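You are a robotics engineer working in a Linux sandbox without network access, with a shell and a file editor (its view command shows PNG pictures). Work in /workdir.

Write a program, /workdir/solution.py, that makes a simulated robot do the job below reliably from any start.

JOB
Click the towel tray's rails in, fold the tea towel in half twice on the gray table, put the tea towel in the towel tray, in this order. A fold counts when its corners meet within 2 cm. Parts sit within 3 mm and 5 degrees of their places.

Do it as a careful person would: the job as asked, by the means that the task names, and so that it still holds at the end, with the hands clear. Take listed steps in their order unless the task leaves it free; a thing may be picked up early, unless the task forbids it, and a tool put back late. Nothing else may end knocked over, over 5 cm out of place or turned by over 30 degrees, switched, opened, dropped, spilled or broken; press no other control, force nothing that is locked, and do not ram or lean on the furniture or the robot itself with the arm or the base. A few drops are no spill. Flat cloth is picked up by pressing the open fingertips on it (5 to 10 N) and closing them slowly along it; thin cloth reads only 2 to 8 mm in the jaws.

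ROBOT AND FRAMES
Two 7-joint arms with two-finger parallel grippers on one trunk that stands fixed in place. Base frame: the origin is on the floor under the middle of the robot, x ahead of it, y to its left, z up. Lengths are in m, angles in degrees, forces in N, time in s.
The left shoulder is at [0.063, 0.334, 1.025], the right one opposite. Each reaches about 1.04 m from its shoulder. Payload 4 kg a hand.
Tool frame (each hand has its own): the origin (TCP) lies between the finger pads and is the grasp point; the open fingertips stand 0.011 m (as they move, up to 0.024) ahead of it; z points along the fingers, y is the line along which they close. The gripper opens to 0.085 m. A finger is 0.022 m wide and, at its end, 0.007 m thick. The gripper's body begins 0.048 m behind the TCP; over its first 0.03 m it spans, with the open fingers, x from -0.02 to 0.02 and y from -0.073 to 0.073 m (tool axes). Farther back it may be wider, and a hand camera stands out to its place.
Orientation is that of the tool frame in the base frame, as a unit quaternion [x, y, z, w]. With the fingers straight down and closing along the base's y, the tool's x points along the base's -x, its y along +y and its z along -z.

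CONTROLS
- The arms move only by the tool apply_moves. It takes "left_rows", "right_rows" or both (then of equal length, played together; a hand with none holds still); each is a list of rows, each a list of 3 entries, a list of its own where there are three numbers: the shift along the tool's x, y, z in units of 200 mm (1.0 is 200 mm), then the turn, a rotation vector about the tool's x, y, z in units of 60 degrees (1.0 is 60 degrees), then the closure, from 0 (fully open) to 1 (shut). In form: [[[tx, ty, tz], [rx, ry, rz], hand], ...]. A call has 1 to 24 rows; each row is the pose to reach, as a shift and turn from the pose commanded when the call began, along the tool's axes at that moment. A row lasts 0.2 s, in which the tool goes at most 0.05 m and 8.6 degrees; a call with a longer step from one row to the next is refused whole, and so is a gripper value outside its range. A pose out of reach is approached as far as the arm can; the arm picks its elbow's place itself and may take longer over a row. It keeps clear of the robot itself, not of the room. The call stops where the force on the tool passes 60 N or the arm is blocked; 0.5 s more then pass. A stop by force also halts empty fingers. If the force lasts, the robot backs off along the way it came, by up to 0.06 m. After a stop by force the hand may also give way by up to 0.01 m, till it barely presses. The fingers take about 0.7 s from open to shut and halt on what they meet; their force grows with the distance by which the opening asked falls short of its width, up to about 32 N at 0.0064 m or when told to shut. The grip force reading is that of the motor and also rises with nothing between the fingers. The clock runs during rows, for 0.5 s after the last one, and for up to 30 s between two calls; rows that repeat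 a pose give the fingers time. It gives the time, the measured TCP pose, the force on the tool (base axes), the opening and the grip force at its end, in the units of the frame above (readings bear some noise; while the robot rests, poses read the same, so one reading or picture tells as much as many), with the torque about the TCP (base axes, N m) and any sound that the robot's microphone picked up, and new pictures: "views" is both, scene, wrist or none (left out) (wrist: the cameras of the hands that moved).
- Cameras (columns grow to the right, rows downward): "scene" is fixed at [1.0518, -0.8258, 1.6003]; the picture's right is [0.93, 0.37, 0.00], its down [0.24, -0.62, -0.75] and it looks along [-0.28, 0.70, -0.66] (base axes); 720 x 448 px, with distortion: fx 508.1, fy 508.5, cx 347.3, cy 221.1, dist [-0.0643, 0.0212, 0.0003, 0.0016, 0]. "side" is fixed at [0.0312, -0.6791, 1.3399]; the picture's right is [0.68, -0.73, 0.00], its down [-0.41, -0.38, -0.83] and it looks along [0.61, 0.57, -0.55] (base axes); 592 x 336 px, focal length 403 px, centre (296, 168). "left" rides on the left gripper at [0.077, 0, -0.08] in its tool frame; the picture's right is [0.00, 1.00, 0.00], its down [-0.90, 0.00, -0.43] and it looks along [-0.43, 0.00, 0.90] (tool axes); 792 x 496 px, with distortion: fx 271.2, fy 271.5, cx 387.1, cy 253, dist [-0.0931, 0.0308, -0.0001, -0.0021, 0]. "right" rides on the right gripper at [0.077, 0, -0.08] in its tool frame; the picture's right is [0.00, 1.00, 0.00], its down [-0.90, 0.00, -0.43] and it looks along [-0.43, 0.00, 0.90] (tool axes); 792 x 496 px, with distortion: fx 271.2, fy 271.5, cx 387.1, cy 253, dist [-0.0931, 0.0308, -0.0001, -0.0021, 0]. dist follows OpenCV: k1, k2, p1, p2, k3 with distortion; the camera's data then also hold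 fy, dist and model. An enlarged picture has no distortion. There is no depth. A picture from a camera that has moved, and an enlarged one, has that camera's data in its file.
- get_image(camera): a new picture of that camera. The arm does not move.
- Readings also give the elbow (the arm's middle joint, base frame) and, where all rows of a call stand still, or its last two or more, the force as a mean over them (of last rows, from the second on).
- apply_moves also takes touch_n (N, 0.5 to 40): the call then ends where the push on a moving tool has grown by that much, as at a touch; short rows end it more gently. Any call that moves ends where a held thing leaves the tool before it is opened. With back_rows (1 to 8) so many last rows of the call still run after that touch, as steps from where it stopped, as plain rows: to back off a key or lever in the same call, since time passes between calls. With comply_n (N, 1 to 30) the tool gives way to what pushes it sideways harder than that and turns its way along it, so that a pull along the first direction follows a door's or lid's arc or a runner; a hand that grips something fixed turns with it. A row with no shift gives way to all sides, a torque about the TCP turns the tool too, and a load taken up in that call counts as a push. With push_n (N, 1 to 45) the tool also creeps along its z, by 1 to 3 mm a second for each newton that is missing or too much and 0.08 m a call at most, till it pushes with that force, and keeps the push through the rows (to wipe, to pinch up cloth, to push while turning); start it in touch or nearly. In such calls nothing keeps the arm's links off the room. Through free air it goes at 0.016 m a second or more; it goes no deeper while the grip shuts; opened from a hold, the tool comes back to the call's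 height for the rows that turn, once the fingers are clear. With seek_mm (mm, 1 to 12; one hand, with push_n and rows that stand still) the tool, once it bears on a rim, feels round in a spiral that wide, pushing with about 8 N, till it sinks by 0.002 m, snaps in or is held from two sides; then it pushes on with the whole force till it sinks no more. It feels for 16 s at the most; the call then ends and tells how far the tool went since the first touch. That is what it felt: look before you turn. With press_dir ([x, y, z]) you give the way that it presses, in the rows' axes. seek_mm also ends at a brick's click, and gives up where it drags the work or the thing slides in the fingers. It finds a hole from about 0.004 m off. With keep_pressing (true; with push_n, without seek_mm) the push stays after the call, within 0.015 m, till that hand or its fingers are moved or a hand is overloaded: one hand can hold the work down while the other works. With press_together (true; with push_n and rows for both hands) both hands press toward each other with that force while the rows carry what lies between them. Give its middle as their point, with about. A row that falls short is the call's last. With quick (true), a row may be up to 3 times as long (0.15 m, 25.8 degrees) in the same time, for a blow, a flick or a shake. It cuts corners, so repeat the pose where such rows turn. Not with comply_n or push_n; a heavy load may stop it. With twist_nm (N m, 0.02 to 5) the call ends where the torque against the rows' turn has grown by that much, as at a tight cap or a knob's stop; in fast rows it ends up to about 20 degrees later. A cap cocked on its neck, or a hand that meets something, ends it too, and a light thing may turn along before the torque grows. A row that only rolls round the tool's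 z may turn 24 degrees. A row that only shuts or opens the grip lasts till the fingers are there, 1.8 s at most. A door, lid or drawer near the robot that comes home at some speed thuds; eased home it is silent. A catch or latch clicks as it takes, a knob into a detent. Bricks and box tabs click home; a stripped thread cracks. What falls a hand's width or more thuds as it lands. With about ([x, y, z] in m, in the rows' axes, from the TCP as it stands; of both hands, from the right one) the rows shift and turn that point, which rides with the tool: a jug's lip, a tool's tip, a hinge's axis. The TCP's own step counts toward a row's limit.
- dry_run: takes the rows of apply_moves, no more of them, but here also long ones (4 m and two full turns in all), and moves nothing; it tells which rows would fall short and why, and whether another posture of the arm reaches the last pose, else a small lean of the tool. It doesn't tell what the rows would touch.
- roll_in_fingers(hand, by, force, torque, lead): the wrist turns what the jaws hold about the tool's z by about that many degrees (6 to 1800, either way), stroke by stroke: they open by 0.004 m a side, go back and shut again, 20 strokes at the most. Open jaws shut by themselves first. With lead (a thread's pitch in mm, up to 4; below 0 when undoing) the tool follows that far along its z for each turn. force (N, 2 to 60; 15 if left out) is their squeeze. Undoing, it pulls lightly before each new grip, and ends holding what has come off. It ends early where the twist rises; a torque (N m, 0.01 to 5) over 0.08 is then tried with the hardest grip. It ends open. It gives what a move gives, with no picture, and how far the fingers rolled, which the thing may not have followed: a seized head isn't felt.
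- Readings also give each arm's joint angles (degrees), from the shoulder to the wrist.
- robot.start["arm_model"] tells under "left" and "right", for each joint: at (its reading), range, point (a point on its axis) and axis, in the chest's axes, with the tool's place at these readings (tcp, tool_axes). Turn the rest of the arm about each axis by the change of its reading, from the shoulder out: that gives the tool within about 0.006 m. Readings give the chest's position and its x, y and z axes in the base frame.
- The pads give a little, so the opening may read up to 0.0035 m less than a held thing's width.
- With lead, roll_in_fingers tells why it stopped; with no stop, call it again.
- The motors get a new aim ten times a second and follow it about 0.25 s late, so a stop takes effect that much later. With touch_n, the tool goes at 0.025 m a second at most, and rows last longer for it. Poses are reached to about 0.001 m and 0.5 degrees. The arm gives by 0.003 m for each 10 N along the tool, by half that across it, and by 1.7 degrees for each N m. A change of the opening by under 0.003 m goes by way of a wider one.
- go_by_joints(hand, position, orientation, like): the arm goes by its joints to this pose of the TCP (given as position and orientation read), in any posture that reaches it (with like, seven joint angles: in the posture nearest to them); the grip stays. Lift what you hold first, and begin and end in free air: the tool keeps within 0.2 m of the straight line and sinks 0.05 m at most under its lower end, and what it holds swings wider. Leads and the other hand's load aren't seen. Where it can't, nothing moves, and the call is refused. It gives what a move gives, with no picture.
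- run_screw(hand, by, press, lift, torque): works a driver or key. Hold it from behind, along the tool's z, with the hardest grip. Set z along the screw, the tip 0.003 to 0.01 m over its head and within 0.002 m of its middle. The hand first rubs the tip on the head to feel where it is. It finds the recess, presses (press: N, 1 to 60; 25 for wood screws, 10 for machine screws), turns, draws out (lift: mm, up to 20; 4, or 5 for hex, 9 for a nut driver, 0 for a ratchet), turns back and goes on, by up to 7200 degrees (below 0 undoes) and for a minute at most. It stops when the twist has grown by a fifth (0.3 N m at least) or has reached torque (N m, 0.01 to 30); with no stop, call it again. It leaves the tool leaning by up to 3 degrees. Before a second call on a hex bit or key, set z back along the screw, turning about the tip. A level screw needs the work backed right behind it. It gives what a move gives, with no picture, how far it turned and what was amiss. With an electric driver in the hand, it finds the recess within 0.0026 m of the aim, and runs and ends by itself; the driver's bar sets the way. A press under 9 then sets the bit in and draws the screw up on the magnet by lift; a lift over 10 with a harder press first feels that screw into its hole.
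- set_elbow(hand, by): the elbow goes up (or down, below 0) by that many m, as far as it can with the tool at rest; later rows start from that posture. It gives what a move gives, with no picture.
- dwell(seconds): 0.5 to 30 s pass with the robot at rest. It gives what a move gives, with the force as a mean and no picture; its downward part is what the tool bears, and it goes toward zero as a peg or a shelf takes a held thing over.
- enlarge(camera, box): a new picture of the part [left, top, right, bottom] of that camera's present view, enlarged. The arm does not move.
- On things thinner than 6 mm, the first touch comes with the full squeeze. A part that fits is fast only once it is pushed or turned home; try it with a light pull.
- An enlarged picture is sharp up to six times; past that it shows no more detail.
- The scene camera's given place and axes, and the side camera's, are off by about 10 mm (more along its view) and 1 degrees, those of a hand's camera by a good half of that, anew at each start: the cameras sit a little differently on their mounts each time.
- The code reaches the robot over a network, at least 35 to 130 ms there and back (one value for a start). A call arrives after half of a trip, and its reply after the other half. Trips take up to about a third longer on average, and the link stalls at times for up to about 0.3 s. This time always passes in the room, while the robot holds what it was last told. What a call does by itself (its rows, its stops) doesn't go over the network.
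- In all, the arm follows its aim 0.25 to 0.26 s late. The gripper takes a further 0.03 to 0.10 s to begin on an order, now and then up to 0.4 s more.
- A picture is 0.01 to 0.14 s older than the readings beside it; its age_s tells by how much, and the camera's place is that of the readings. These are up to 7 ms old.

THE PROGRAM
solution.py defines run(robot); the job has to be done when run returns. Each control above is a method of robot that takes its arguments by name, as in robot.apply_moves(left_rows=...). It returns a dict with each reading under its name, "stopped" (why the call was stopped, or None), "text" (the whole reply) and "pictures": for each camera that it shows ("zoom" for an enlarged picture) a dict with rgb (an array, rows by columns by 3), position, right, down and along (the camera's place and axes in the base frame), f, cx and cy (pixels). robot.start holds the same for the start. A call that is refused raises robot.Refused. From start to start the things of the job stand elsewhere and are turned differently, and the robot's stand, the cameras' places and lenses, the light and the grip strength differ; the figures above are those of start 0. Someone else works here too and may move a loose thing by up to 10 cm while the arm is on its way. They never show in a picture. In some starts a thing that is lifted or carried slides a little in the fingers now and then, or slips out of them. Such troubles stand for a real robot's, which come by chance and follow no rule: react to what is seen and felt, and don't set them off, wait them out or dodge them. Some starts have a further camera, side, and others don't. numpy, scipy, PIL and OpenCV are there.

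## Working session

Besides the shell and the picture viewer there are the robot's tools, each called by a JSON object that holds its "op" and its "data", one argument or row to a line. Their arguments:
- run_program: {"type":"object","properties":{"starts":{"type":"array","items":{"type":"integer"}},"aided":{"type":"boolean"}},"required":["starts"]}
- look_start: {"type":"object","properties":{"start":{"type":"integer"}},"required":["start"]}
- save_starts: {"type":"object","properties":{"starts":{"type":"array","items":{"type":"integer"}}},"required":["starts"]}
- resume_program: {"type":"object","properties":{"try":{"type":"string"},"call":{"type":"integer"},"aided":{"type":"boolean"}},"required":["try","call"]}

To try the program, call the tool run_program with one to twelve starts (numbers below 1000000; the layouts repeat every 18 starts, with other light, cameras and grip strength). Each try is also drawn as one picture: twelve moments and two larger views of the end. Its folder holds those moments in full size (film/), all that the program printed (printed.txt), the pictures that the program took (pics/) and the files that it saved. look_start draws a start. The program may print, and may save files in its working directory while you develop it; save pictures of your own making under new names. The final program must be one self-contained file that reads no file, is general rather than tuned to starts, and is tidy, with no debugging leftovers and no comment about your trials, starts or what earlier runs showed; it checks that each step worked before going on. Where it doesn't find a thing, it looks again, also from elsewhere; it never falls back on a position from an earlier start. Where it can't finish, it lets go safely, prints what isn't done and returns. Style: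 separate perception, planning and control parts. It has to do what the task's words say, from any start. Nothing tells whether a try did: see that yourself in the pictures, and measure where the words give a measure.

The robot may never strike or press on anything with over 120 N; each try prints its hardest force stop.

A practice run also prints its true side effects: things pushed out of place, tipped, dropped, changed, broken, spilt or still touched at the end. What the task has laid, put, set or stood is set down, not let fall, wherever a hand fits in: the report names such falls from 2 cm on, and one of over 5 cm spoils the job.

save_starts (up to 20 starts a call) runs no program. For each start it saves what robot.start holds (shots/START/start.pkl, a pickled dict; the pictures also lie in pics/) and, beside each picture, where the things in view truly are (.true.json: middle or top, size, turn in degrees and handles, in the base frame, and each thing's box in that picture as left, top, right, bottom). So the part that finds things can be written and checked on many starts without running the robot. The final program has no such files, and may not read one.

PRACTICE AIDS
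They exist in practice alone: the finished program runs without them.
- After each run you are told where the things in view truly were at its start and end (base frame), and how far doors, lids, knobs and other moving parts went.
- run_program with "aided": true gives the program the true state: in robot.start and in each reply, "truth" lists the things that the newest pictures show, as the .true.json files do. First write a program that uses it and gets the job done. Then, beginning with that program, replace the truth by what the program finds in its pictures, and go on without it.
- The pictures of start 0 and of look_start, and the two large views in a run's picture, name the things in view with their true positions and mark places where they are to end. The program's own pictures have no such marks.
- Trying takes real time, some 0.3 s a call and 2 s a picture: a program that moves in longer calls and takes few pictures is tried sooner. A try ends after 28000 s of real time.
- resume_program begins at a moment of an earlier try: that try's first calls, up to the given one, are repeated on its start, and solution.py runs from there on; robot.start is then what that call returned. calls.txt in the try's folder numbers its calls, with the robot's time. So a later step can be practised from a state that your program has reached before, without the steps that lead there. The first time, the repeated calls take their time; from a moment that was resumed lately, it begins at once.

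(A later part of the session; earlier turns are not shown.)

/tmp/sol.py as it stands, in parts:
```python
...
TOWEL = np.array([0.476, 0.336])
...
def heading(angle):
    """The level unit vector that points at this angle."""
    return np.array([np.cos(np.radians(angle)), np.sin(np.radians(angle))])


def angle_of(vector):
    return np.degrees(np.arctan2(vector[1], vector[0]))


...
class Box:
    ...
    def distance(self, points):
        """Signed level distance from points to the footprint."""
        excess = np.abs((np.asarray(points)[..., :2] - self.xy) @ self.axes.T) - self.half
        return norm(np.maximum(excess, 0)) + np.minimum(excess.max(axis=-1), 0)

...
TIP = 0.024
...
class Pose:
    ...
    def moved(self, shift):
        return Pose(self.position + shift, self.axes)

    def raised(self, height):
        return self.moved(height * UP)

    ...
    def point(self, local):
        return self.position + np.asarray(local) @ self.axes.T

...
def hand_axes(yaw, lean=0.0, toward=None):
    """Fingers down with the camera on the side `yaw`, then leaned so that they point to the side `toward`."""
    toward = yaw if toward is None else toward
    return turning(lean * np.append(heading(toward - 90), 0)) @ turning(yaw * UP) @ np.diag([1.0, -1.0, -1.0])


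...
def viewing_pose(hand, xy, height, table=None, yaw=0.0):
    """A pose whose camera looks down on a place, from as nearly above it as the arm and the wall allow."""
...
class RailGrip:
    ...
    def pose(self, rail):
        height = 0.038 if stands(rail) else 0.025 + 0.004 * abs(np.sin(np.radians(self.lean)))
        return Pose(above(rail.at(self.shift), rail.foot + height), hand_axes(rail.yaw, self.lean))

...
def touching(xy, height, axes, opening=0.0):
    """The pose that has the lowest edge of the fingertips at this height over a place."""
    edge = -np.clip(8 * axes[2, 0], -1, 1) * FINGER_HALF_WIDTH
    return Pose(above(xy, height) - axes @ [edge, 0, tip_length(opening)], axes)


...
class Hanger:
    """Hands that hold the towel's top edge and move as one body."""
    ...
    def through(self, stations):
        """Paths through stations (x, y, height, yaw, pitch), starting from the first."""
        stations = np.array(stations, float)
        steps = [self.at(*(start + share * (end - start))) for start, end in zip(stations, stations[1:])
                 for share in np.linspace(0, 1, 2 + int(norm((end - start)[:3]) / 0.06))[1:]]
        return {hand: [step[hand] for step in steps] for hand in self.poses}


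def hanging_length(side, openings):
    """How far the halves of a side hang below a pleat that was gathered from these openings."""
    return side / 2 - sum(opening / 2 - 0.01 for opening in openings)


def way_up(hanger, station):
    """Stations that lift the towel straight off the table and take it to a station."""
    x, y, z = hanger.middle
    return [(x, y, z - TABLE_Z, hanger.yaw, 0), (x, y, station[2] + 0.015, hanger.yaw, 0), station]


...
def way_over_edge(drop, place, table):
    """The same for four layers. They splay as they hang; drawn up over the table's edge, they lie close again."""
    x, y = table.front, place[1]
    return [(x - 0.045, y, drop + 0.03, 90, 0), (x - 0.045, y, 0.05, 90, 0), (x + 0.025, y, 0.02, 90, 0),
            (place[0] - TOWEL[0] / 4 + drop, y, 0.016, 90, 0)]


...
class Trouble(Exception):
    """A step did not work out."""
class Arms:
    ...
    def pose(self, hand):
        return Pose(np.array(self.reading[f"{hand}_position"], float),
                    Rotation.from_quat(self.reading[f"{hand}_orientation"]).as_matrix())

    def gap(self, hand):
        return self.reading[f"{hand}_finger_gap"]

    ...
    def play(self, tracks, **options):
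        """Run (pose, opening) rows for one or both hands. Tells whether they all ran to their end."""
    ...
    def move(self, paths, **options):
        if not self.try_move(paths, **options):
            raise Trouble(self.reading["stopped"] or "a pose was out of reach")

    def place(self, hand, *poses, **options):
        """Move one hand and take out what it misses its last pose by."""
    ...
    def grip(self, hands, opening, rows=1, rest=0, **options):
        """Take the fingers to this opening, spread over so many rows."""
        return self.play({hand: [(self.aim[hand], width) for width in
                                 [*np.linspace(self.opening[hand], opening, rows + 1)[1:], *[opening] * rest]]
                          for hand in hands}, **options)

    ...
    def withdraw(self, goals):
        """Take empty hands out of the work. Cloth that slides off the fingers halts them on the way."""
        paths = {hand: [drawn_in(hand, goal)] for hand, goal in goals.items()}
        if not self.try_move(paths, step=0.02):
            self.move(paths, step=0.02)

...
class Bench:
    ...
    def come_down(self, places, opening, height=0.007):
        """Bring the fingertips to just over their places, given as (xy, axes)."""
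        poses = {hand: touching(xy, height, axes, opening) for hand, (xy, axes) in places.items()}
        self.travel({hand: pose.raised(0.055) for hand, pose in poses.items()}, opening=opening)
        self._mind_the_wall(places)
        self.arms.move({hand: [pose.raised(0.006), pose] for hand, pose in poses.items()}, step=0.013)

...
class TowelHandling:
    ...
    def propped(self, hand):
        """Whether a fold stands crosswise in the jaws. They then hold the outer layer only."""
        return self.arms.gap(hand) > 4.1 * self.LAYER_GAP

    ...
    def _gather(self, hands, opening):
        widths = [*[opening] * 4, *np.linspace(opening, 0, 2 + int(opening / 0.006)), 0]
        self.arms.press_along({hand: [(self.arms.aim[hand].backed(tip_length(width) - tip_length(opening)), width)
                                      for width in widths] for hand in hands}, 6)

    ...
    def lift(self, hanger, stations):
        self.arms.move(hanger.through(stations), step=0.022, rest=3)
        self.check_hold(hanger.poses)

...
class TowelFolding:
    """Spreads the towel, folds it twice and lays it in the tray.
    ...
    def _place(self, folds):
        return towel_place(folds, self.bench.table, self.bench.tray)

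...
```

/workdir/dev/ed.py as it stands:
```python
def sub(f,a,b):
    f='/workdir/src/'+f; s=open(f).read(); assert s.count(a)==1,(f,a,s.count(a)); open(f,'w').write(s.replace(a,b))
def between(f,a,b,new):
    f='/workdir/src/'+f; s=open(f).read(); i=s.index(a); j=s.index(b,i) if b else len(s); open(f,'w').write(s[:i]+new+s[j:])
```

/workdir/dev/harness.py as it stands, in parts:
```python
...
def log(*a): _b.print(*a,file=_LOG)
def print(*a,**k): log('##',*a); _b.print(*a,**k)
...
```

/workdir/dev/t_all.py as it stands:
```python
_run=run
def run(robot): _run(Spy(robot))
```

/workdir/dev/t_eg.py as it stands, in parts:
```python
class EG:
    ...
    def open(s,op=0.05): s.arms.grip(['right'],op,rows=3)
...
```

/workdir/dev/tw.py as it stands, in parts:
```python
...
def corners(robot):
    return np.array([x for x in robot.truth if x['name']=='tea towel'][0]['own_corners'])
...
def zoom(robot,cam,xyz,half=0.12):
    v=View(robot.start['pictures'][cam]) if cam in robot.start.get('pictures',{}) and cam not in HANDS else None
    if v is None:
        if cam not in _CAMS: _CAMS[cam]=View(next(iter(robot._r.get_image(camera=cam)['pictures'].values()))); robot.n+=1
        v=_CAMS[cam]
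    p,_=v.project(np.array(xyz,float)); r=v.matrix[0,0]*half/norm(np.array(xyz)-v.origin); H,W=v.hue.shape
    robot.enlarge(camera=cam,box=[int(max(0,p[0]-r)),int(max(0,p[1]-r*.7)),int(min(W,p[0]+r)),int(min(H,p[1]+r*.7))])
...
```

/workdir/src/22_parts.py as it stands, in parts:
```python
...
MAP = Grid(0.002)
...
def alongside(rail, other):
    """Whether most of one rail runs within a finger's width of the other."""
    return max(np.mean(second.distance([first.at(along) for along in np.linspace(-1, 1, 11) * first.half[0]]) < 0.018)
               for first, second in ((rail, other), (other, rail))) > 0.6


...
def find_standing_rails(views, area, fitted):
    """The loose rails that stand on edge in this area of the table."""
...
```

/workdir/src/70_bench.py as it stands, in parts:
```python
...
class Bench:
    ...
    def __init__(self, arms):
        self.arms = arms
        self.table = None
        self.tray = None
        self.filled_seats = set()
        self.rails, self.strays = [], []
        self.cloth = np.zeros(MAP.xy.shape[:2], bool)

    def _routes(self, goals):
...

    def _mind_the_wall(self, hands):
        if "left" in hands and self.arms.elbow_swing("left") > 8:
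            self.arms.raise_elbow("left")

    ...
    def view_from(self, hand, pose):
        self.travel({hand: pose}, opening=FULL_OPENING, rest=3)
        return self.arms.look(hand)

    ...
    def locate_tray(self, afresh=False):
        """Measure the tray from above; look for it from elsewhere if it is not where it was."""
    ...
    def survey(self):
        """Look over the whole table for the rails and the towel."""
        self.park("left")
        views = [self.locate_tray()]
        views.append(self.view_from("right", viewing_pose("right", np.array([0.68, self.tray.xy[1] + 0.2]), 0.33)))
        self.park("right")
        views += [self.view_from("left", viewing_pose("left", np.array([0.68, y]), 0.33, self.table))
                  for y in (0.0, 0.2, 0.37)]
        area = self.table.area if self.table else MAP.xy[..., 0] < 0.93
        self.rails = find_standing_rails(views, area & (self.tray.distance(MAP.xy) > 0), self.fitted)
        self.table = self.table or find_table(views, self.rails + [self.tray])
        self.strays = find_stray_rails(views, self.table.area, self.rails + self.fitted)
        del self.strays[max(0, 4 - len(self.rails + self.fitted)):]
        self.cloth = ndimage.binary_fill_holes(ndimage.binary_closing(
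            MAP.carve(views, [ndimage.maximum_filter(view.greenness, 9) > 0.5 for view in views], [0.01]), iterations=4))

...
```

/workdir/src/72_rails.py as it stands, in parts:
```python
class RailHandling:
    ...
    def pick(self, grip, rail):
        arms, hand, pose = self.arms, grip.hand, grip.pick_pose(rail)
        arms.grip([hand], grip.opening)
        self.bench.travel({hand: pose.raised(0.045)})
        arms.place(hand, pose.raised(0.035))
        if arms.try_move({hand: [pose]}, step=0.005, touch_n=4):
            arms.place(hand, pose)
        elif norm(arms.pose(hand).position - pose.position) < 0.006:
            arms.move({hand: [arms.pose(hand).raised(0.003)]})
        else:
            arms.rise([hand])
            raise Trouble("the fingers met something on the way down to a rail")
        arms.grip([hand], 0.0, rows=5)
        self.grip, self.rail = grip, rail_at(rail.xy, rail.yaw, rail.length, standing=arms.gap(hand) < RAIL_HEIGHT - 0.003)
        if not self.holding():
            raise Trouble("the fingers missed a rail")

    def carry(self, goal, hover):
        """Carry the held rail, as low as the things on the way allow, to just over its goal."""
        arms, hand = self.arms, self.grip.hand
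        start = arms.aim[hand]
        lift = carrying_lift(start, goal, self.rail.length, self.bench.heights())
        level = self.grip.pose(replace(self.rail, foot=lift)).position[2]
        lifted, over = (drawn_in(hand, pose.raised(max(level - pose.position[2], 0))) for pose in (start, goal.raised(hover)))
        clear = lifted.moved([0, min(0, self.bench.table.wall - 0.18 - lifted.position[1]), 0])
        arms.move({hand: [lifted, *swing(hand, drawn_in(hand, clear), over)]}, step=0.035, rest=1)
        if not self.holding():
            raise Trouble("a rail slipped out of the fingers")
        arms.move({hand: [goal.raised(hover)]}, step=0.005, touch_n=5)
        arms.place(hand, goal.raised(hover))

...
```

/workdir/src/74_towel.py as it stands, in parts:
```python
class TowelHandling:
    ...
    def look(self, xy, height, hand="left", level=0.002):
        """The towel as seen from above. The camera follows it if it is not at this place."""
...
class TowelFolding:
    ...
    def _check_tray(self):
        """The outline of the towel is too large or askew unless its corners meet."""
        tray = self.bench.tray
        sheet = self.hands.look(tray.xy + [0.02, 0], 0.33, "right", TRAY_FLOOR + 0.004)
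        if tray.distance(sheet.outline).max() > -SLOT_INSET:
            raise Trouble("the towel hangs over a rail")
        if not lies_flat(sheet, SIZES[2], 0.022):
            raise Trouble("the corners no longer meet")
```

View /workdir/v/m.png

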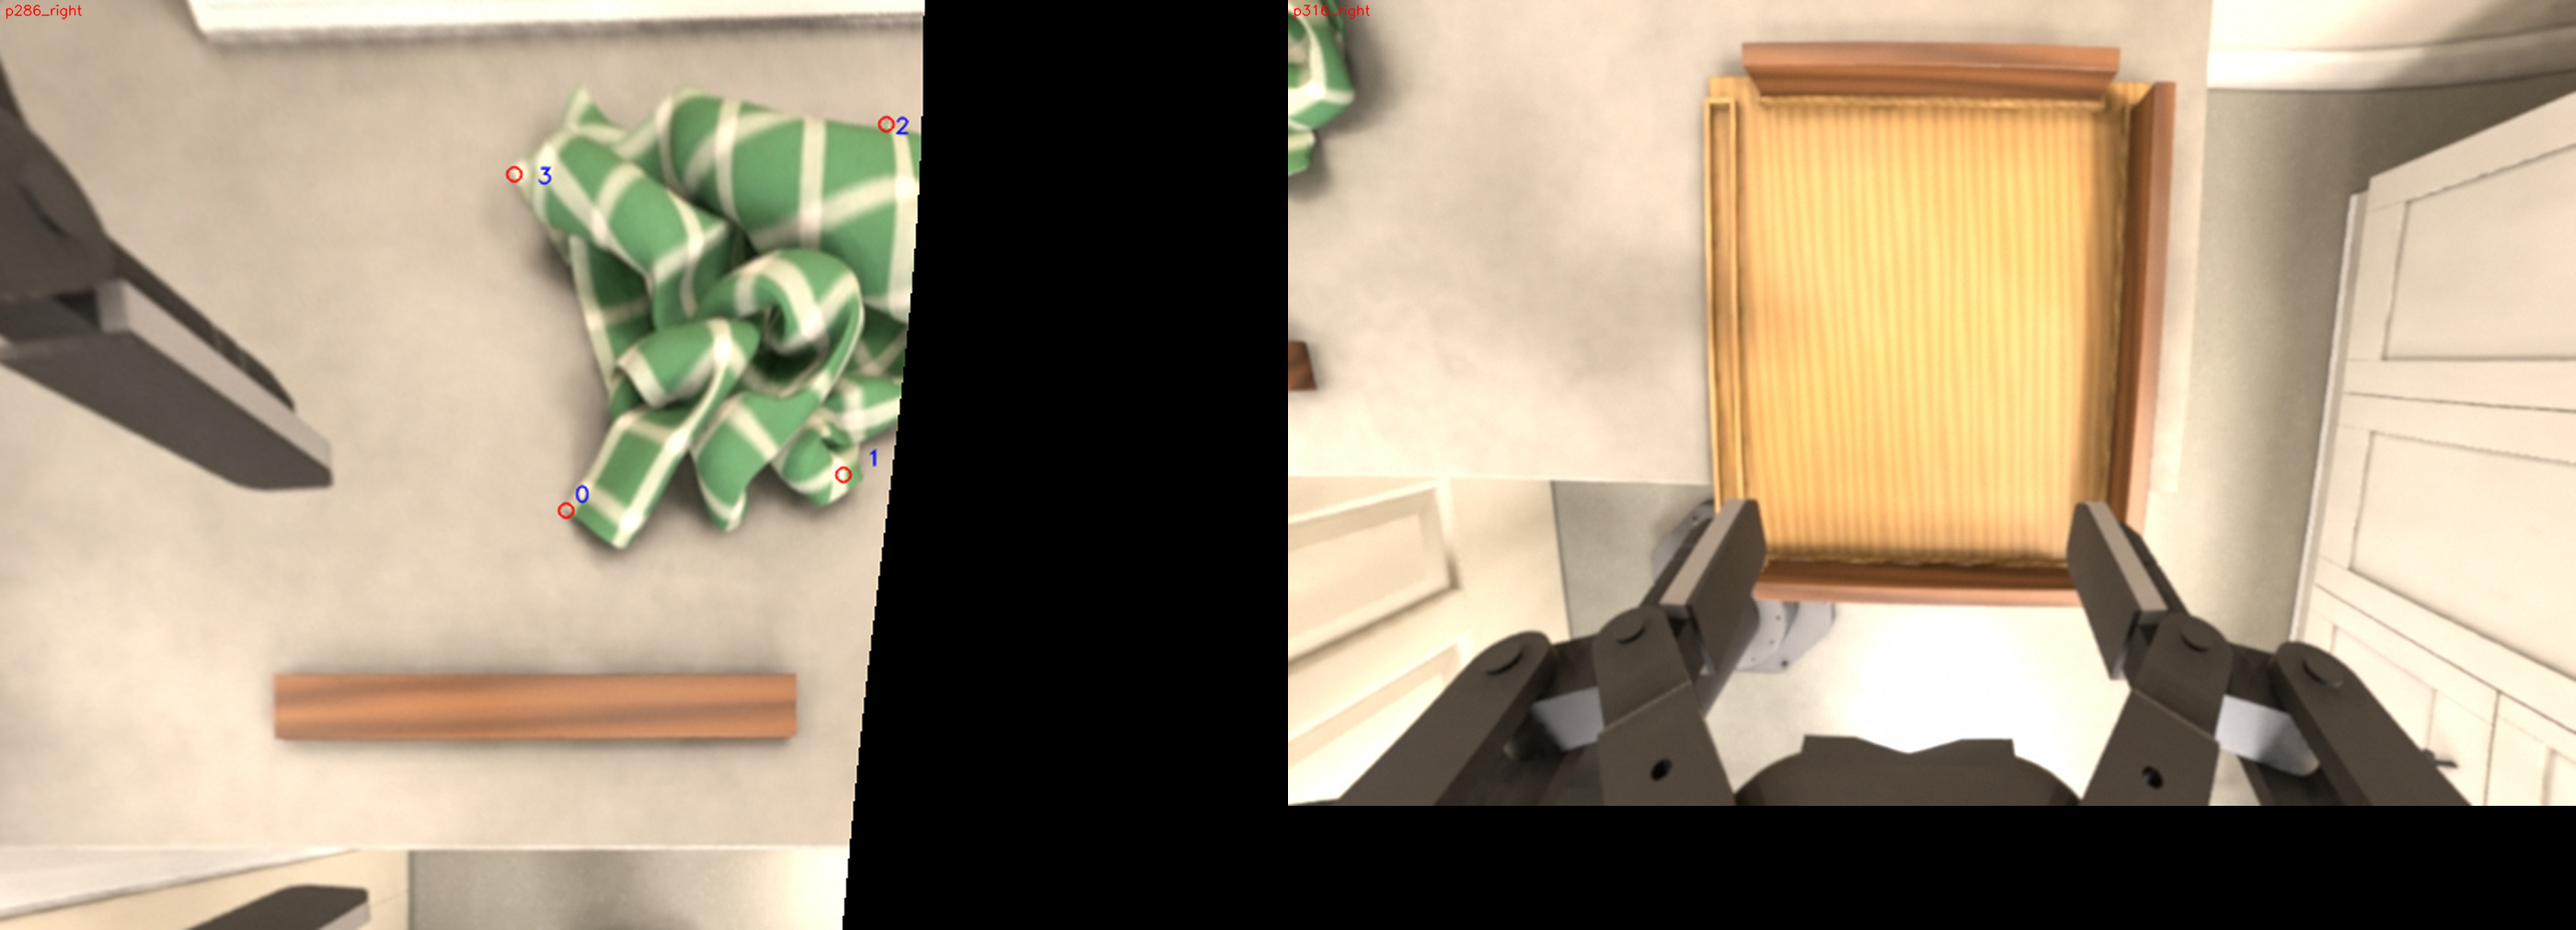

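```bash
cd /workdir && sed -n '1,32p;178,291p' src/22_parts.py; grep -B3 -A1 'leant' runs/038_start7/log.txt | cut -c1-260
```

```text
def carve(views, masks, points):
    """The points that some view shows, and none denies, to be filled."""
    filled, known = True, False
    for view, mask in zip(views, masks):
        share, seen = view.sample(mask, points)
        filled, known = filled & ((share > 0.3) | ~seen), known | seen
    return filled & known


class Grid:
    """A map of the table: rows run along x and columns along y."""

    def __init__(self, cell):
        self.cell = cell
        self.corner = np.array([0.40, -0.70])
        self.xy = self.corner + cell * np.moveaxis(np.indices((round(0.60 / cell), round(1.40 / cell))), 0, -1)

    def level(self, height):
        return np.dstack([self.xy, np.full(self.xy.shape[:2], TABLE_Z + height)])

    def index(self, points):
        cells = np.round((np.asarray(points)[..., :2] - self.corner) / self.cell).astype(int)
        return tuple(np.moveaxis(np.clip(cells, 0, np.array(self.xy.shape[:2]) - 1), -1, 0))

    def carve(self, views, masks, heights):
        """The cells that are filled at all these heights."""
        return np.all([carve(views, masks, self.level(height)) for height in heights], axis=0)


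MAP = Grid(0.002)


def longest_run(values, gap):
    values = np.sort(values)
    return max(np.split(values, np.flatnonzero(np.diff(values) > gap) + 1), key=len)


def rail_length(seen_length):
    return LONG if seen_length > (SHORT + LONG) / 2 else SHORT


def straight_strips(points, width):
    """Pick straight strips out of map points, longest first, as (middle, heading, length)."""
    strips = []
    while len(points) * MAP.cell ** 2 > 0.05 * RAIL_THICKNESS:
        bins = np.arange(-1.5, 1.5, MAP.cell)
        votes = np.array([ndimage.gaussian_filter1d(np.histogram(points @ heading(yaw + 90), bins)[0].astype(float),
                                                    0.3 * width / MAP.cell) for yaw in np.arange(0.5, 180)])
        turn, place = np.unravel_index(np.argmax(votes), votes.shape)
        yaw, offset = turn + 0.5, bins[place]
        across, along = points @ heading(yaw + 90) - offset, points @ heading(yaw)
        run = longest_run(along[np.abs(across) < width / 3], width)
        if len(run) < 10:
            break
        own = (np.abs(across) < width / 2 + 0.005) & (along > run[0] - 0.004) & (along < run[-1] + 0.004)
        if run[-1] - run[0] > 0.1 and own.sum() * MAP.cell ** 2 > 0.6 * RAIL_THICKNESS * (run[-1] - run[0]):
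            strips.append(((run[0] + run[-1]) / 2 * heading(yaw) + (offset + across[own].mean()) * heading(yaw + 90),
                           wrap(yaw, 180), rail_length(run[-1] - run[0])))
        points = points[~own]
    return strips


def alongside(rail, other):
    """Whether most of one rail runs within a finger's width of the other."""
    return max(np.mean(second.distance([first.at(along) for along in np.linspace(-1, 1, 11) * first.half[0]]) < 0.018)
               for first, second in ((rail, other), (other, rail))) > 0.6


def stands_free(views, rail, others):
    """Whether the views show dark wood all over this rail, and none beside it but that of the others."""
    for view in views:
        body = view.covered([rail], -0.002) & view.clear
        if body.sum() > 300 and abs((view.origin[:2] - rail.xy) @ rail.axes[1]) < 0.8 * (view.origin[2] - TABLE_Z):
            beside = view.covered([rail], 0.011) & ~view.covered([rail, *others], 0.004) & view.clear
            if view.dark_wood[body].mean() < 0.7 or view.dark_wood[beside].mean() > 0.27:
                return False
    return True


def find_standing_rails(views, area, fitted):
    """The loose rails that stand on edge in this area of the table."""
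    masks = [ndimage.binary_dilation(view.dark_wood) for view in views]
    lines = [view.outline(view.dark_wood)[::2] for view in views]
    rails = []
    for strip in straight_strips(MAP.xy[MAP.carve(views, masks, [0.010, 0.032]) & area], RAIL_THICKNESS):
        rail, quality = fit_outline(views, lines, rail_at(*strip), lambda box: [box], 0.009)
        if quality > 0.6 and not any(alongside(rail, other) for other in rails + fitted):
            rails.append(rail)
    return [rail for rail in rails if stands_free(views, rail, rails + fitted)]


def find_stray_rails(views, area, known):
    """Roughly where the rails are that lie flat, or on top of something."""
    masks = [view.dark_wood & ~view.covered(known, 0.004) for view in views]
    cells = np.any([MAP.carve(views, masks, [height]) for height in np.arange(0.006, 0.08, 0.012)], axis=0)
    rails = []
    for strip in straight_strips(MAP.xy[ndimage.binary_opening(cells, iterations=2) & area], RAIL_HEIGHT):
        rail = rail_at(*strip, foot=0.015, standing=False)
        if not any(alongside(rail, other) for other in rails):
            rails.append(rail)
    return rails


def measure_stray_rail(views, rough, others):
    """A rail that lies anyhow, from where several views see its middle line. None if they do not show it."""
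    along, across = np.meshgrid(np.arange(-0.24, 0.24, 0.004), np.arange(-0.055, 0.055, 0.001), indexing="ij")
    level = np.dstack([rough.xy + np.dstack([along, across]) @ rough.axes, np.full(along.shape, rough.centre[2])])
    sightings = []
    for view in views:
        dark, seen = view.sample(view.dark_wood, level)
        doubtful = ndimage.binary_dilation(~seen | (view.sample(view.covered(others, 0.003), level)[0] > 0),
                                           border_value=1)
        camera = (view.origin[:2] - rough.xy) @ rough.axes[1]
        for row in np.flatnonzero(((dark > 0.5) & ~doubtful).sum(axis=1) > 8):
            run = longest_run(np.flatnonzero((dark[row] > 0.5) & ~doubtful[row]), 3)
            if 8 < np.ptp(run) < 50 and not doubtful[row, [run[0] - 1, run[-1] + 1]].any():
                middle = across[row, run[[0, -1]]].mean()
                slant = (camera - middle) / (view.origin[2] - rough.centre[2])
                sightings.append((along[row, 0], middle, slant, np.ptp(across[row, run])))
    if len(sightings) < 30:
        return None
    places, middles, slants, widths = np.array(sightings).T
    terms = np.column_stack([np.ones_like(places), places, -slants, -slants * places])
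    offset, turn, rise, climb = least_squares(lambda line: np.append(terms @ line - middles, 0.01 * line), np.zeros(4),
                                              loss="soft_l1", f_scale=0.0005).x
    steps = along[:, 0]
    axis = np.column_stack([rough.xy + np.column_stack([steps, offset + turn * steps]) @ rough.axes,
                            rough.centre[2] + rise + climb * steps])
    run = longest_run(np.flatnonzero(carve(views, [view.dark_wood for view in views], axis[None])), 4)
    if len(run) < 25:
        return None
    start, end = axis[run[[0, -1]]]
    standing = np.median(widths - (RAIL_HEIGHT + RAIL_THICKNESS) / 2 * (1 + np.abs(slants))) < 0
    foot = (start[2] + end[2]) / 2 - TABLE_Z - (RAIL_HEIGHT if standing else RAIL_THICKNESS) / 2
    log('stray', start, end, norm(end - start), foot, np.median(widths), len(places))
    rail = rail_at((start + end)[:2] / 2, angle_of(end - start), rail_length(norm(end - start)), 0.0, standing)
    return rail if foot < 0.003 else replace(rail, foot=foot, top=foot + rail.top, slope=np.degrees(np.arctan(climb)))


def wood_along(view, rail):
    """The share of this rail's top, as far as the view shows it, that is dark wood."""
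    line = np.array([[above(rail.at(along), rail.top - 0.005) for along in np.linspace(-0.93, 0.93, 60) * rail.half[0]]])
    dark, seen = view.sample(view.dark_wood, line)
    return dark[seen].mean() if seen.sum() > 10 else 1.0


pull (0, 1) True
247 t=452/395  L [0.6421,0.1308,0.8292] F[0.8,0.9,-0.7] g0.0 J[8,41,-6,98,-27,16,51] | R [0.6666,-0.0038,0.8269] F[-0.9,0.7,-0.3] g0.0 J[54,53,36,79,-22,31,-21] 
248 t=454/398  L [0.6423,0.1308,0.7736] F[-0.1,0.0,-0.3] g0.0 J[5,48,-11,99,-26,9,54] | R [0.667,-0.004,0.7703] F[-0.2,0.2,-0.1] g0.0 J[53,58,33,80,-24,25,-21] 
249 t=459/412 {'push_n': 5.5} L [0.5521,0.2334,0.7679] F[0.1,-0.7,-0.4] g0.0 J[-19,46,-28,119,-17,-3,62] | R [0.5563,-0.1779,0.7679] F[0.5,-1.0,1.4] g0.0 J[35,42,15,119,-19,-6,-8] ['the left upper arm leant on something, up to 62 N', 'hardest press of base, tr
250 t=460/417  L [0.5517,0.2341,0.8177] F[-0.1,0.3,0.0] g0.0 J[-19,38,-27,118,-18,5,60] | R [0.556,-0.1762,0.818] F[1.1,-0.1,0.0] g0.0 J[39,35,21,118,-19,1,-8] ['the left upper arm leant on something, up to 16 N', 'hardest press of base, trunk or arm so far: 6
251 t=462/419 {'by': 0.2} L [0.5522,0.2339,0.818] F[-0.7,-0.1,0.9] g0.0 J[-15,37,-22,118,-45,6,85] ['left hand out of reach, approached as far as the arm can: row 1', 'hardest press of base, trunk or arm so far: 60 N']
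```

```bash
cd /workdir && sed -i 's/_mind_the_wall/mind_the_wall/g' src/*.py && PYTHONPATH=dev python3 - <<'E'
from ed import *
sub('70_bench.py',"""        views += [self.view_from("left", viewing_pose("left", np.array([0.68, y]), 0.33, self.table))
                  for y in (0.0, 0.2, 0.37)]""","""        views += [self.view_from("left", viewing_pose("left", np.array(xy), 0.33, self.table))
                  for xy in ((0.53, 0.06), (0.68, 0.0), (0.68, 0.2), (0.68, 0.37))]""")
sub('70_bench.py',"""        self.rails = find_standing_rails(views, area & (self.tray.distance(MAP.xy) > 0), self.fitted)
""","""        standing = find_standing_rails(views, area & (self.tray.distance(MAP.xy) > 0), self.fitted)
        self.rails = [rail for rail in standing if not (self.missed and alongside(rail, self.missed))]
        self.missed = None
""")
sub('70_bench.py',"""        self.rails, self.strays = [], []
""","""        self.rails, self.strays = [], []
        self.missed = None
""")
sub('72_rails.py',"""            raise Trouble("the fingers missed a rail")""","""            self.bench.missed = rail
            raise Trouble("the fingers missed a rail")""")
sub('72_rails.py',"""        arms.move({hand: [goal.raised(hover)]}, step=0.005, touch_n=5)
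""","""        self.bench.mind_the_wall([hand])
        arms.move({hand: [goal.raised(hover)]}, step=0.005, touch_n=5)
""")
sub('72_rails.py',"""        arms.place(hand, pose.raised(0.035))
""","""        self.bench.mind_the_wall([hand])
        arms.place(hand, pose.raised(0.035))
""")
sub('74_towel.py',"""        tray = self.bench.tray
        sheet = self.hands.look(tray""","""        self.bench.locate_tray()
        tray = self.bench.tray
        sheet = self.hands.look(tray""")
E
sed -n '123,156p' src/22_parts.py; grep -h -A1 "'by': 0.2" runs/059_start{2,3}/log.txt | cut -c1-200 | head -20; cat dev/lib.py
```

```text
def find_tray(view):
    """The tray's rough place, or None if too little of it shows."""
    wood = MAP.carve([view], [view.light_wood], [TRAY_FLOOR])
    patch = largest_patch(ndimage.binary_opening(wood, iterations=3))
    if patch.sum() * MAP.cell ** 2 < 0.03:
        return None
    middle, sides, yaw = cv2.minAreaRect((MAP.xy[patch] * 1000).astype(np.float32))
    return tray_at(np.array(middle) / 1000, yaw if sides[0] > sides[1] else yaw + 90)


def fit_outline(views, lines, thing, solid, reach):
    """Shift and turn a thing till its solid fits the outlines. Also tells what share of them it then meets."""
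    lines = [found[np.abs(view.misses(found, solid(thing))) < reach] for view, found in zip(views, lines)]
    if sum(map(len, lines)) < 40:
        return thing, 0.0

    def misses(step):
        boxes = solid(thing.shifted(step[:3] * [1e-3, 1e-3, 1]))
        return np.concatenate([view.misses(found, boxes) * 1e3 - step[3] for view, found in zip(views, lines)])

    step = np.zeros(4)
    for loss, scale in (("soft_l1", 3.0), ("cauchy", 1.0)):
        step = least_squares(lambda s: np.append(misses(s), s * [0.05, 0.05, 0.05, 3]), step,
                             loss=loss, f_scale=scale, max_nfev=40).x
    return thing.shifted(step[:3] * [1e-3, 1e-3, 1]), np.mean(np.abs(misses(step)) < 1.5)


def measure_tray(view, rough, railed):
    """The tray's exact place, and how well it fits. Once all rails are in, they hide the board's edges."""
    mask, solid = (view.light_wood | view.dark_wood, railed_tray_solid) if railed else (view.light_wood, tray_solid)
    return fit_outline([view], [view.outline(mask)], rough, solid, 0.03)


def find_mount_error(views, tray, tray_known):
440 t=805/676 {'by': 0.2} L [0.6329,-0.0,0.9712] F[0.3,-0.1,0.1] g0.0852 J[29,41,-10,62,19,63,-43] ['left hand out of reach, approached as far as the arm can: row 1']
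441 t=808/678  L [0.6305,0.1987,0.9714] F[0.4,-0.4,0.6] g0.0852 J[7,30,-12,83,15,50,-25] 
--
443 t=809/679 {'by': 0.2} L [0.6305,0.1987,0.9714] F[-0.2,-0.3,-1.1] g0.0852 J[7,30,-12,83,15,50,-25] ['left hand out of reach, approached as far as the arm can: row 1']
444 t=811/680  L [0.6316,0.3682,0.9708] F[0.2,-0.8,0.6] g0.0852 J[-15,28,-16,87,10,48,-3] 
--
446 t=814/684 {'by': 0.2} L [0.6316,0.3681,0.9707] F[-0.6,-0.4,-0.5] g0.0852 J[-15,28,-16,87,10,48,-3] ['left hand out of reach, approached as far as the arm can: row 1']
447 t=818/686  L [0.3798,0.0002,0.9207] F[0.6,-0.7,0.6] g0.0852 J[46,22,-12,107,28,44,-76] 
--
451 t=821/690 {'by': 0.2} L [0.4796,0.0028,0.9205] F[-1.0,0.0,-0.1] g0.0852 J[35,29,-13,95,27,46,-64] ['left hand out of reach, approached as far as the arm can: row 1']
452 t=824/691  L [0.5806,0.0045,0.9194] F[-0.4,0.6,-0.2] g0.0852 J[29,38,-13,79,25,51,-53] 
--
454 t=825/693 {'by': 0.2} L [0.5807,0.0045,0.9194] F[-0.1,0.2,0.3] g0.0852 J[29,38,-13,79,25,51,-53] ['left hand out of reach, approached as far as the arm can: row 1']
455 t=827/694  L [0.6807,0.0044,0.9205] F[0.5,-0.3,-0.8] g0.0852 J[25,49,-13,56,23,61,-42] 
--
458 t=830/697 {'by': 0.2} L [0.6806,0.0044,0.9205] F[0.0,-0.5,0.2] g0.0561 J[25,49,-13,56,23,61,-42] ['left hand out of reach, approached as far as the arm can: row 1']
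459 t=833/699  L [0.606,-0.0008,0.8106] F[-0.8,0.5,-0.2] g0.0561 J[17,62,-36,56,33,70,40] 
--
798 t=1501/1317 {'by': 0.2} L [0.6984,0.2513,0.8178] F[-0.1,0.5,-0.5] g0.0451 J[3,58,-8,55,7,67,79] ['left hand out of reach, approached as far as the arm can: row 1']
799 t=1502/1319  L [0.6982,0.253,0.7635] F[0.4,0.4,0.8] g0.0451 J[3,61,-8,57,8,61,78] | R [0.6983,-0.1975,0.7638] F[-0.4,0.3,0.7] g0.0454 J[4,64,-19,53,19,64,68] 
import sys,pickle,glob,os,time,importlib
src=''.join(open(f).read() for f in sorted(glob.glob('/workdir/src/*.py')))
open('/tmp/sol.py','w').write(src); sys.path[:0]=['/tmp','/workdir/dev']
from sol import *
import sol, mo
np.set_printoptions(precision=3,suppress=True,linewidth=200)
def pic(f):
    p=pickle.load(open(f,'rb'))
    if p['rgb'].ndim<3: p['rgb']=cv2.imdecode(p['rgb'],1)[:,:,::-1].copy()
    return p
def view(f):
    p=pic(f); v=View(p,p.get('gap',0.085) if p['cam'] in HANDS else None,p.get('mount',np.zeros(6))); v.p=p; return v

def truth_towel(v):
    for x in v.p.get('truth') or []:
        if x['name']=='tea towel': return x
def ortho(v,x0=0.45,x1=0.97,y0=-0.3,y1=0.42,cell=0.001,h=0.002,mark=True):
    X,Y=np.meshgrid(np.arange(x1,x0,-cell),np.arange(y1,y0,-cell),indexing='ij')
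    px,seen=v.project(np.dstack([X,Y,np.full_like(X,TABLE_Z+h)]))
    im=cv2.remap(v.p['rgb'][:,:,::-1],px,None,cv2.INTER_CUBIC)*seen[...,None].astype(np.uint8)
    im=np.ascontiguousarray(im)
    t=truth_towel(v)
    if t and mark:
        for i,c in enumerate(t['own_corners']):
            c=np.array(c); c=v.origin+(c-v.origin)*(TABLE_Z+h-v.origin[2])/(c[2]-v.origin[2])
            p=(int(round((y1-c[1])/cell)),int(round((x1-c[0])/cell))); cv2.circle(im,p,4,(0,0,255),1,cv2.LINE_AA); cv2.putText(im,str(i),(p[0]+5+8*(i%2),p[1]-5+10*(i//2)),0,0.4,(255,0,0),1,cv2.LINE_AA)
    return im
```

```bash
cd /workdir && python - <<'E'
import glob,re
out=set()
for f in glob.glob('runs/*/log.txt'):
    last=None
    for l in open(f):
        m=re.search(r'L \[[^|]*?J(\[[^]]*\])',l)
        if m:
            if "'by'" in l and last: out.add((eval(last)[2],last,m[1],re.search(r"'by': ([-0-9.]*)",l)[1]))
            last=m[1]
o=sorted(out); print(len(o))
for x in o[:14]+o[14::8]: print(*x[1:])
E
grep -n 'go_by' -r runs/059_start2/calls.txt | head -3; awk '$1>=455 && $1<=460' runs/059_start2/log.txt | cut -c1-160
```

```text
62
[-41,42,-38,124,15,-3,36] [-27,37,-17,125,77,-15,-29] 0.2
[-8,60,-28,55,26,69,73] [-3,58,-14,56,13,67,80] 0.2
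[-19,38,-27,118,-18,5,60] [-15,37,-22,118,-45,6,85] 0.2
[22,44,-25,38,22,93,-37] [24,43,-16,38,15,92,-34] 0.2
[-17,37,-23,114,0,14,40] [-12,35,-16,114,-17,14,57] 0.2
[18,45,-23,34,19,97,-30] [22,44,-8,35,8,96,-26] 0.2
[-8,35,-21,131,-28,-22,33] [-2,34,-14,131,-19,-20,22] 0.2
[0,59,-19,53,18,69,73] [2,58,-10,53,10,68,78] 0.2
[26,55,-19,66,11,47,23] [30,54,-11,66,2,46,29] 0.2
[-1,66,-18,43,18,50,-2] [1,65,-10,43,9,49,1] 0.2
[0,59,-18,53,17,69,73] [3,58,-8,54,7,68,78] 0.2
[0,59,-18,54,17,69,74] [2,58,-10,54,9,68,78] 0.2
[-4,58,-17,55,15,68,78] [0,57,-8,56,7,67,82] 0.2
[-4,58,-17,56,15,67,79] [0,57,-7,56,6,66,84] 0.2
[0,59,-17,54,16,68,74] [3,58,-8,55,7,67,79] 0.2
[25,43,-15,37,15,93,-34] [25,43,-15,37,15,93,-34] 0.2
[25,42,-13,38,13,92,-33] [25,42,-13,38,13,92,-33] 0.2
[16,41,-12,99,14,19,-2] [16,41,-12,99,14,19,-2] 0.2
[16,40,-11,100,13,18,-2] [16,40,-11,100,13,18,-2] 0.2
[42,57,-10,60,11,47,-6] [42,57,-10,60,11,47,-6] 0.2
1:1 8.2 s go_by_joints
2:2 15.2 s go_by_joints
201:201 381.7 s go_by_joints
455 t=827/694  L [0.6807,0.0044,0.9205] F[0.5,-0.3,-0.8] g0.0852 J[25,49,-13,56,23,61,-42] 
456 get_image left 
457 t=829/697  L [0.6806,0.0044,0.9205] F[0.4,-0.2,0.3] g0.0561 J[25,49,-13,56,23,61,-42] 
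458 t=830/697 {'by': 0.2} L [0.6806,0.0044,0.9205] F[0.0,-0.5,0.2] g0.0561 J[25,49,-13,56,23,61,-42] ['left hand out of reach, approached as far as the arm can:
459 t=833/699  L [0.606,-0.0008,0.8106] F[-0.8,0.5,-0.2] g0.0561 J[17,62,-36,56,33,70,40] 
460 t=834/700  L [0.6056,-0.0006,0.8] F[0.0,-0.3,0.0] g0.0561 J[17,63,-36,57,34,69,40] 
```

```bash
cd /workdir && cat > dev/t_trace.py <<'E'
def true_rel(robot,arms,tag,hand='left',at=None):
    if arms.pose(hand).position[2]>0.9: zoom(robot,'scene',[0.47,0.08,0.86],0.25)
    else: arms.look('left')
    c=corners(robot)-arms.pose(hand).point([0,0,TIP])
    log('TR',tag,np.round(c*1000).astype(int).tolist(),'g',arms.gap(hand))
def _fold_across(self, sheet):
    hands=self.hands; arms=self.arms; robot=arms.robot; tr=lambda t:true_rel(robot,arms,t)
    single=int(robot.start['pictures']['left']['f']*10)%2
    yaw = angle_of(sheet.corners[0] - sheet.corners[1]) - 90
    xy = sheet.corners[:2].mean(axis=0) + 0.08 * heading(yaw); axes=hand_axes(yaw)
    openings=[0.08]
    self.bench.come_down({"left": (xy, axes)}, 0.08, 0.006); tr('down')
    hands._gather(['left'],0.08)
    for opening in (0.045, 0.035):
        arms.move({"left": [touching(xy, 0.008, axes)]}, rest=1); tr('pinch')
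        if (single or len(openings) > 1) and not hands.propped("left"):
            break
        arms.play({"left": [*((touching(xy, 0.008, axes, width), width) for width in np.linspace(0.01, opening, 4)),
                            (touching(xy, 0.004, axes, opening), opening)]})
        hands._gather(["left"], opening)
        openings.append(opening)
    arms.move({"left": [touching(xy, 0.05, axes)]}, step=0.008, rest=2); tr('up50')
    if hands.propped("left"): raise Trouble("the fingers hold the upper layer only")
    drop = hanging_length(TOWEL[0], openings)
    hanger = Hanger({"left": self.arms.pose("left")}, self.arms.pose("left").point([0, 0, TIP]), yaw)
    laying = way_over_edge(drop, self._place(2), self.bench.table)
    hands.lift(hanger, way_up(hanger, laying[0])); tr('hang')
    self.folds, self.fold_heading = 2, 0.0
    arms.move(hanger.through(laying), step=0.015); tr('laid')
    arms.grip(hanger.poses, 0.028, rows=4)
    arms.withdraw({hand: arms.aim[hand].moved([0.015, 0, 0.06]) for hand in hanger.poses})
TowelFolding._fold_across=_fold_across
TowelFolding.ATTEMPTS=2
E
cat dev/tw.py dev/t_trace.py dev/t_all.py | ./mk
```

```text
(no output)
```

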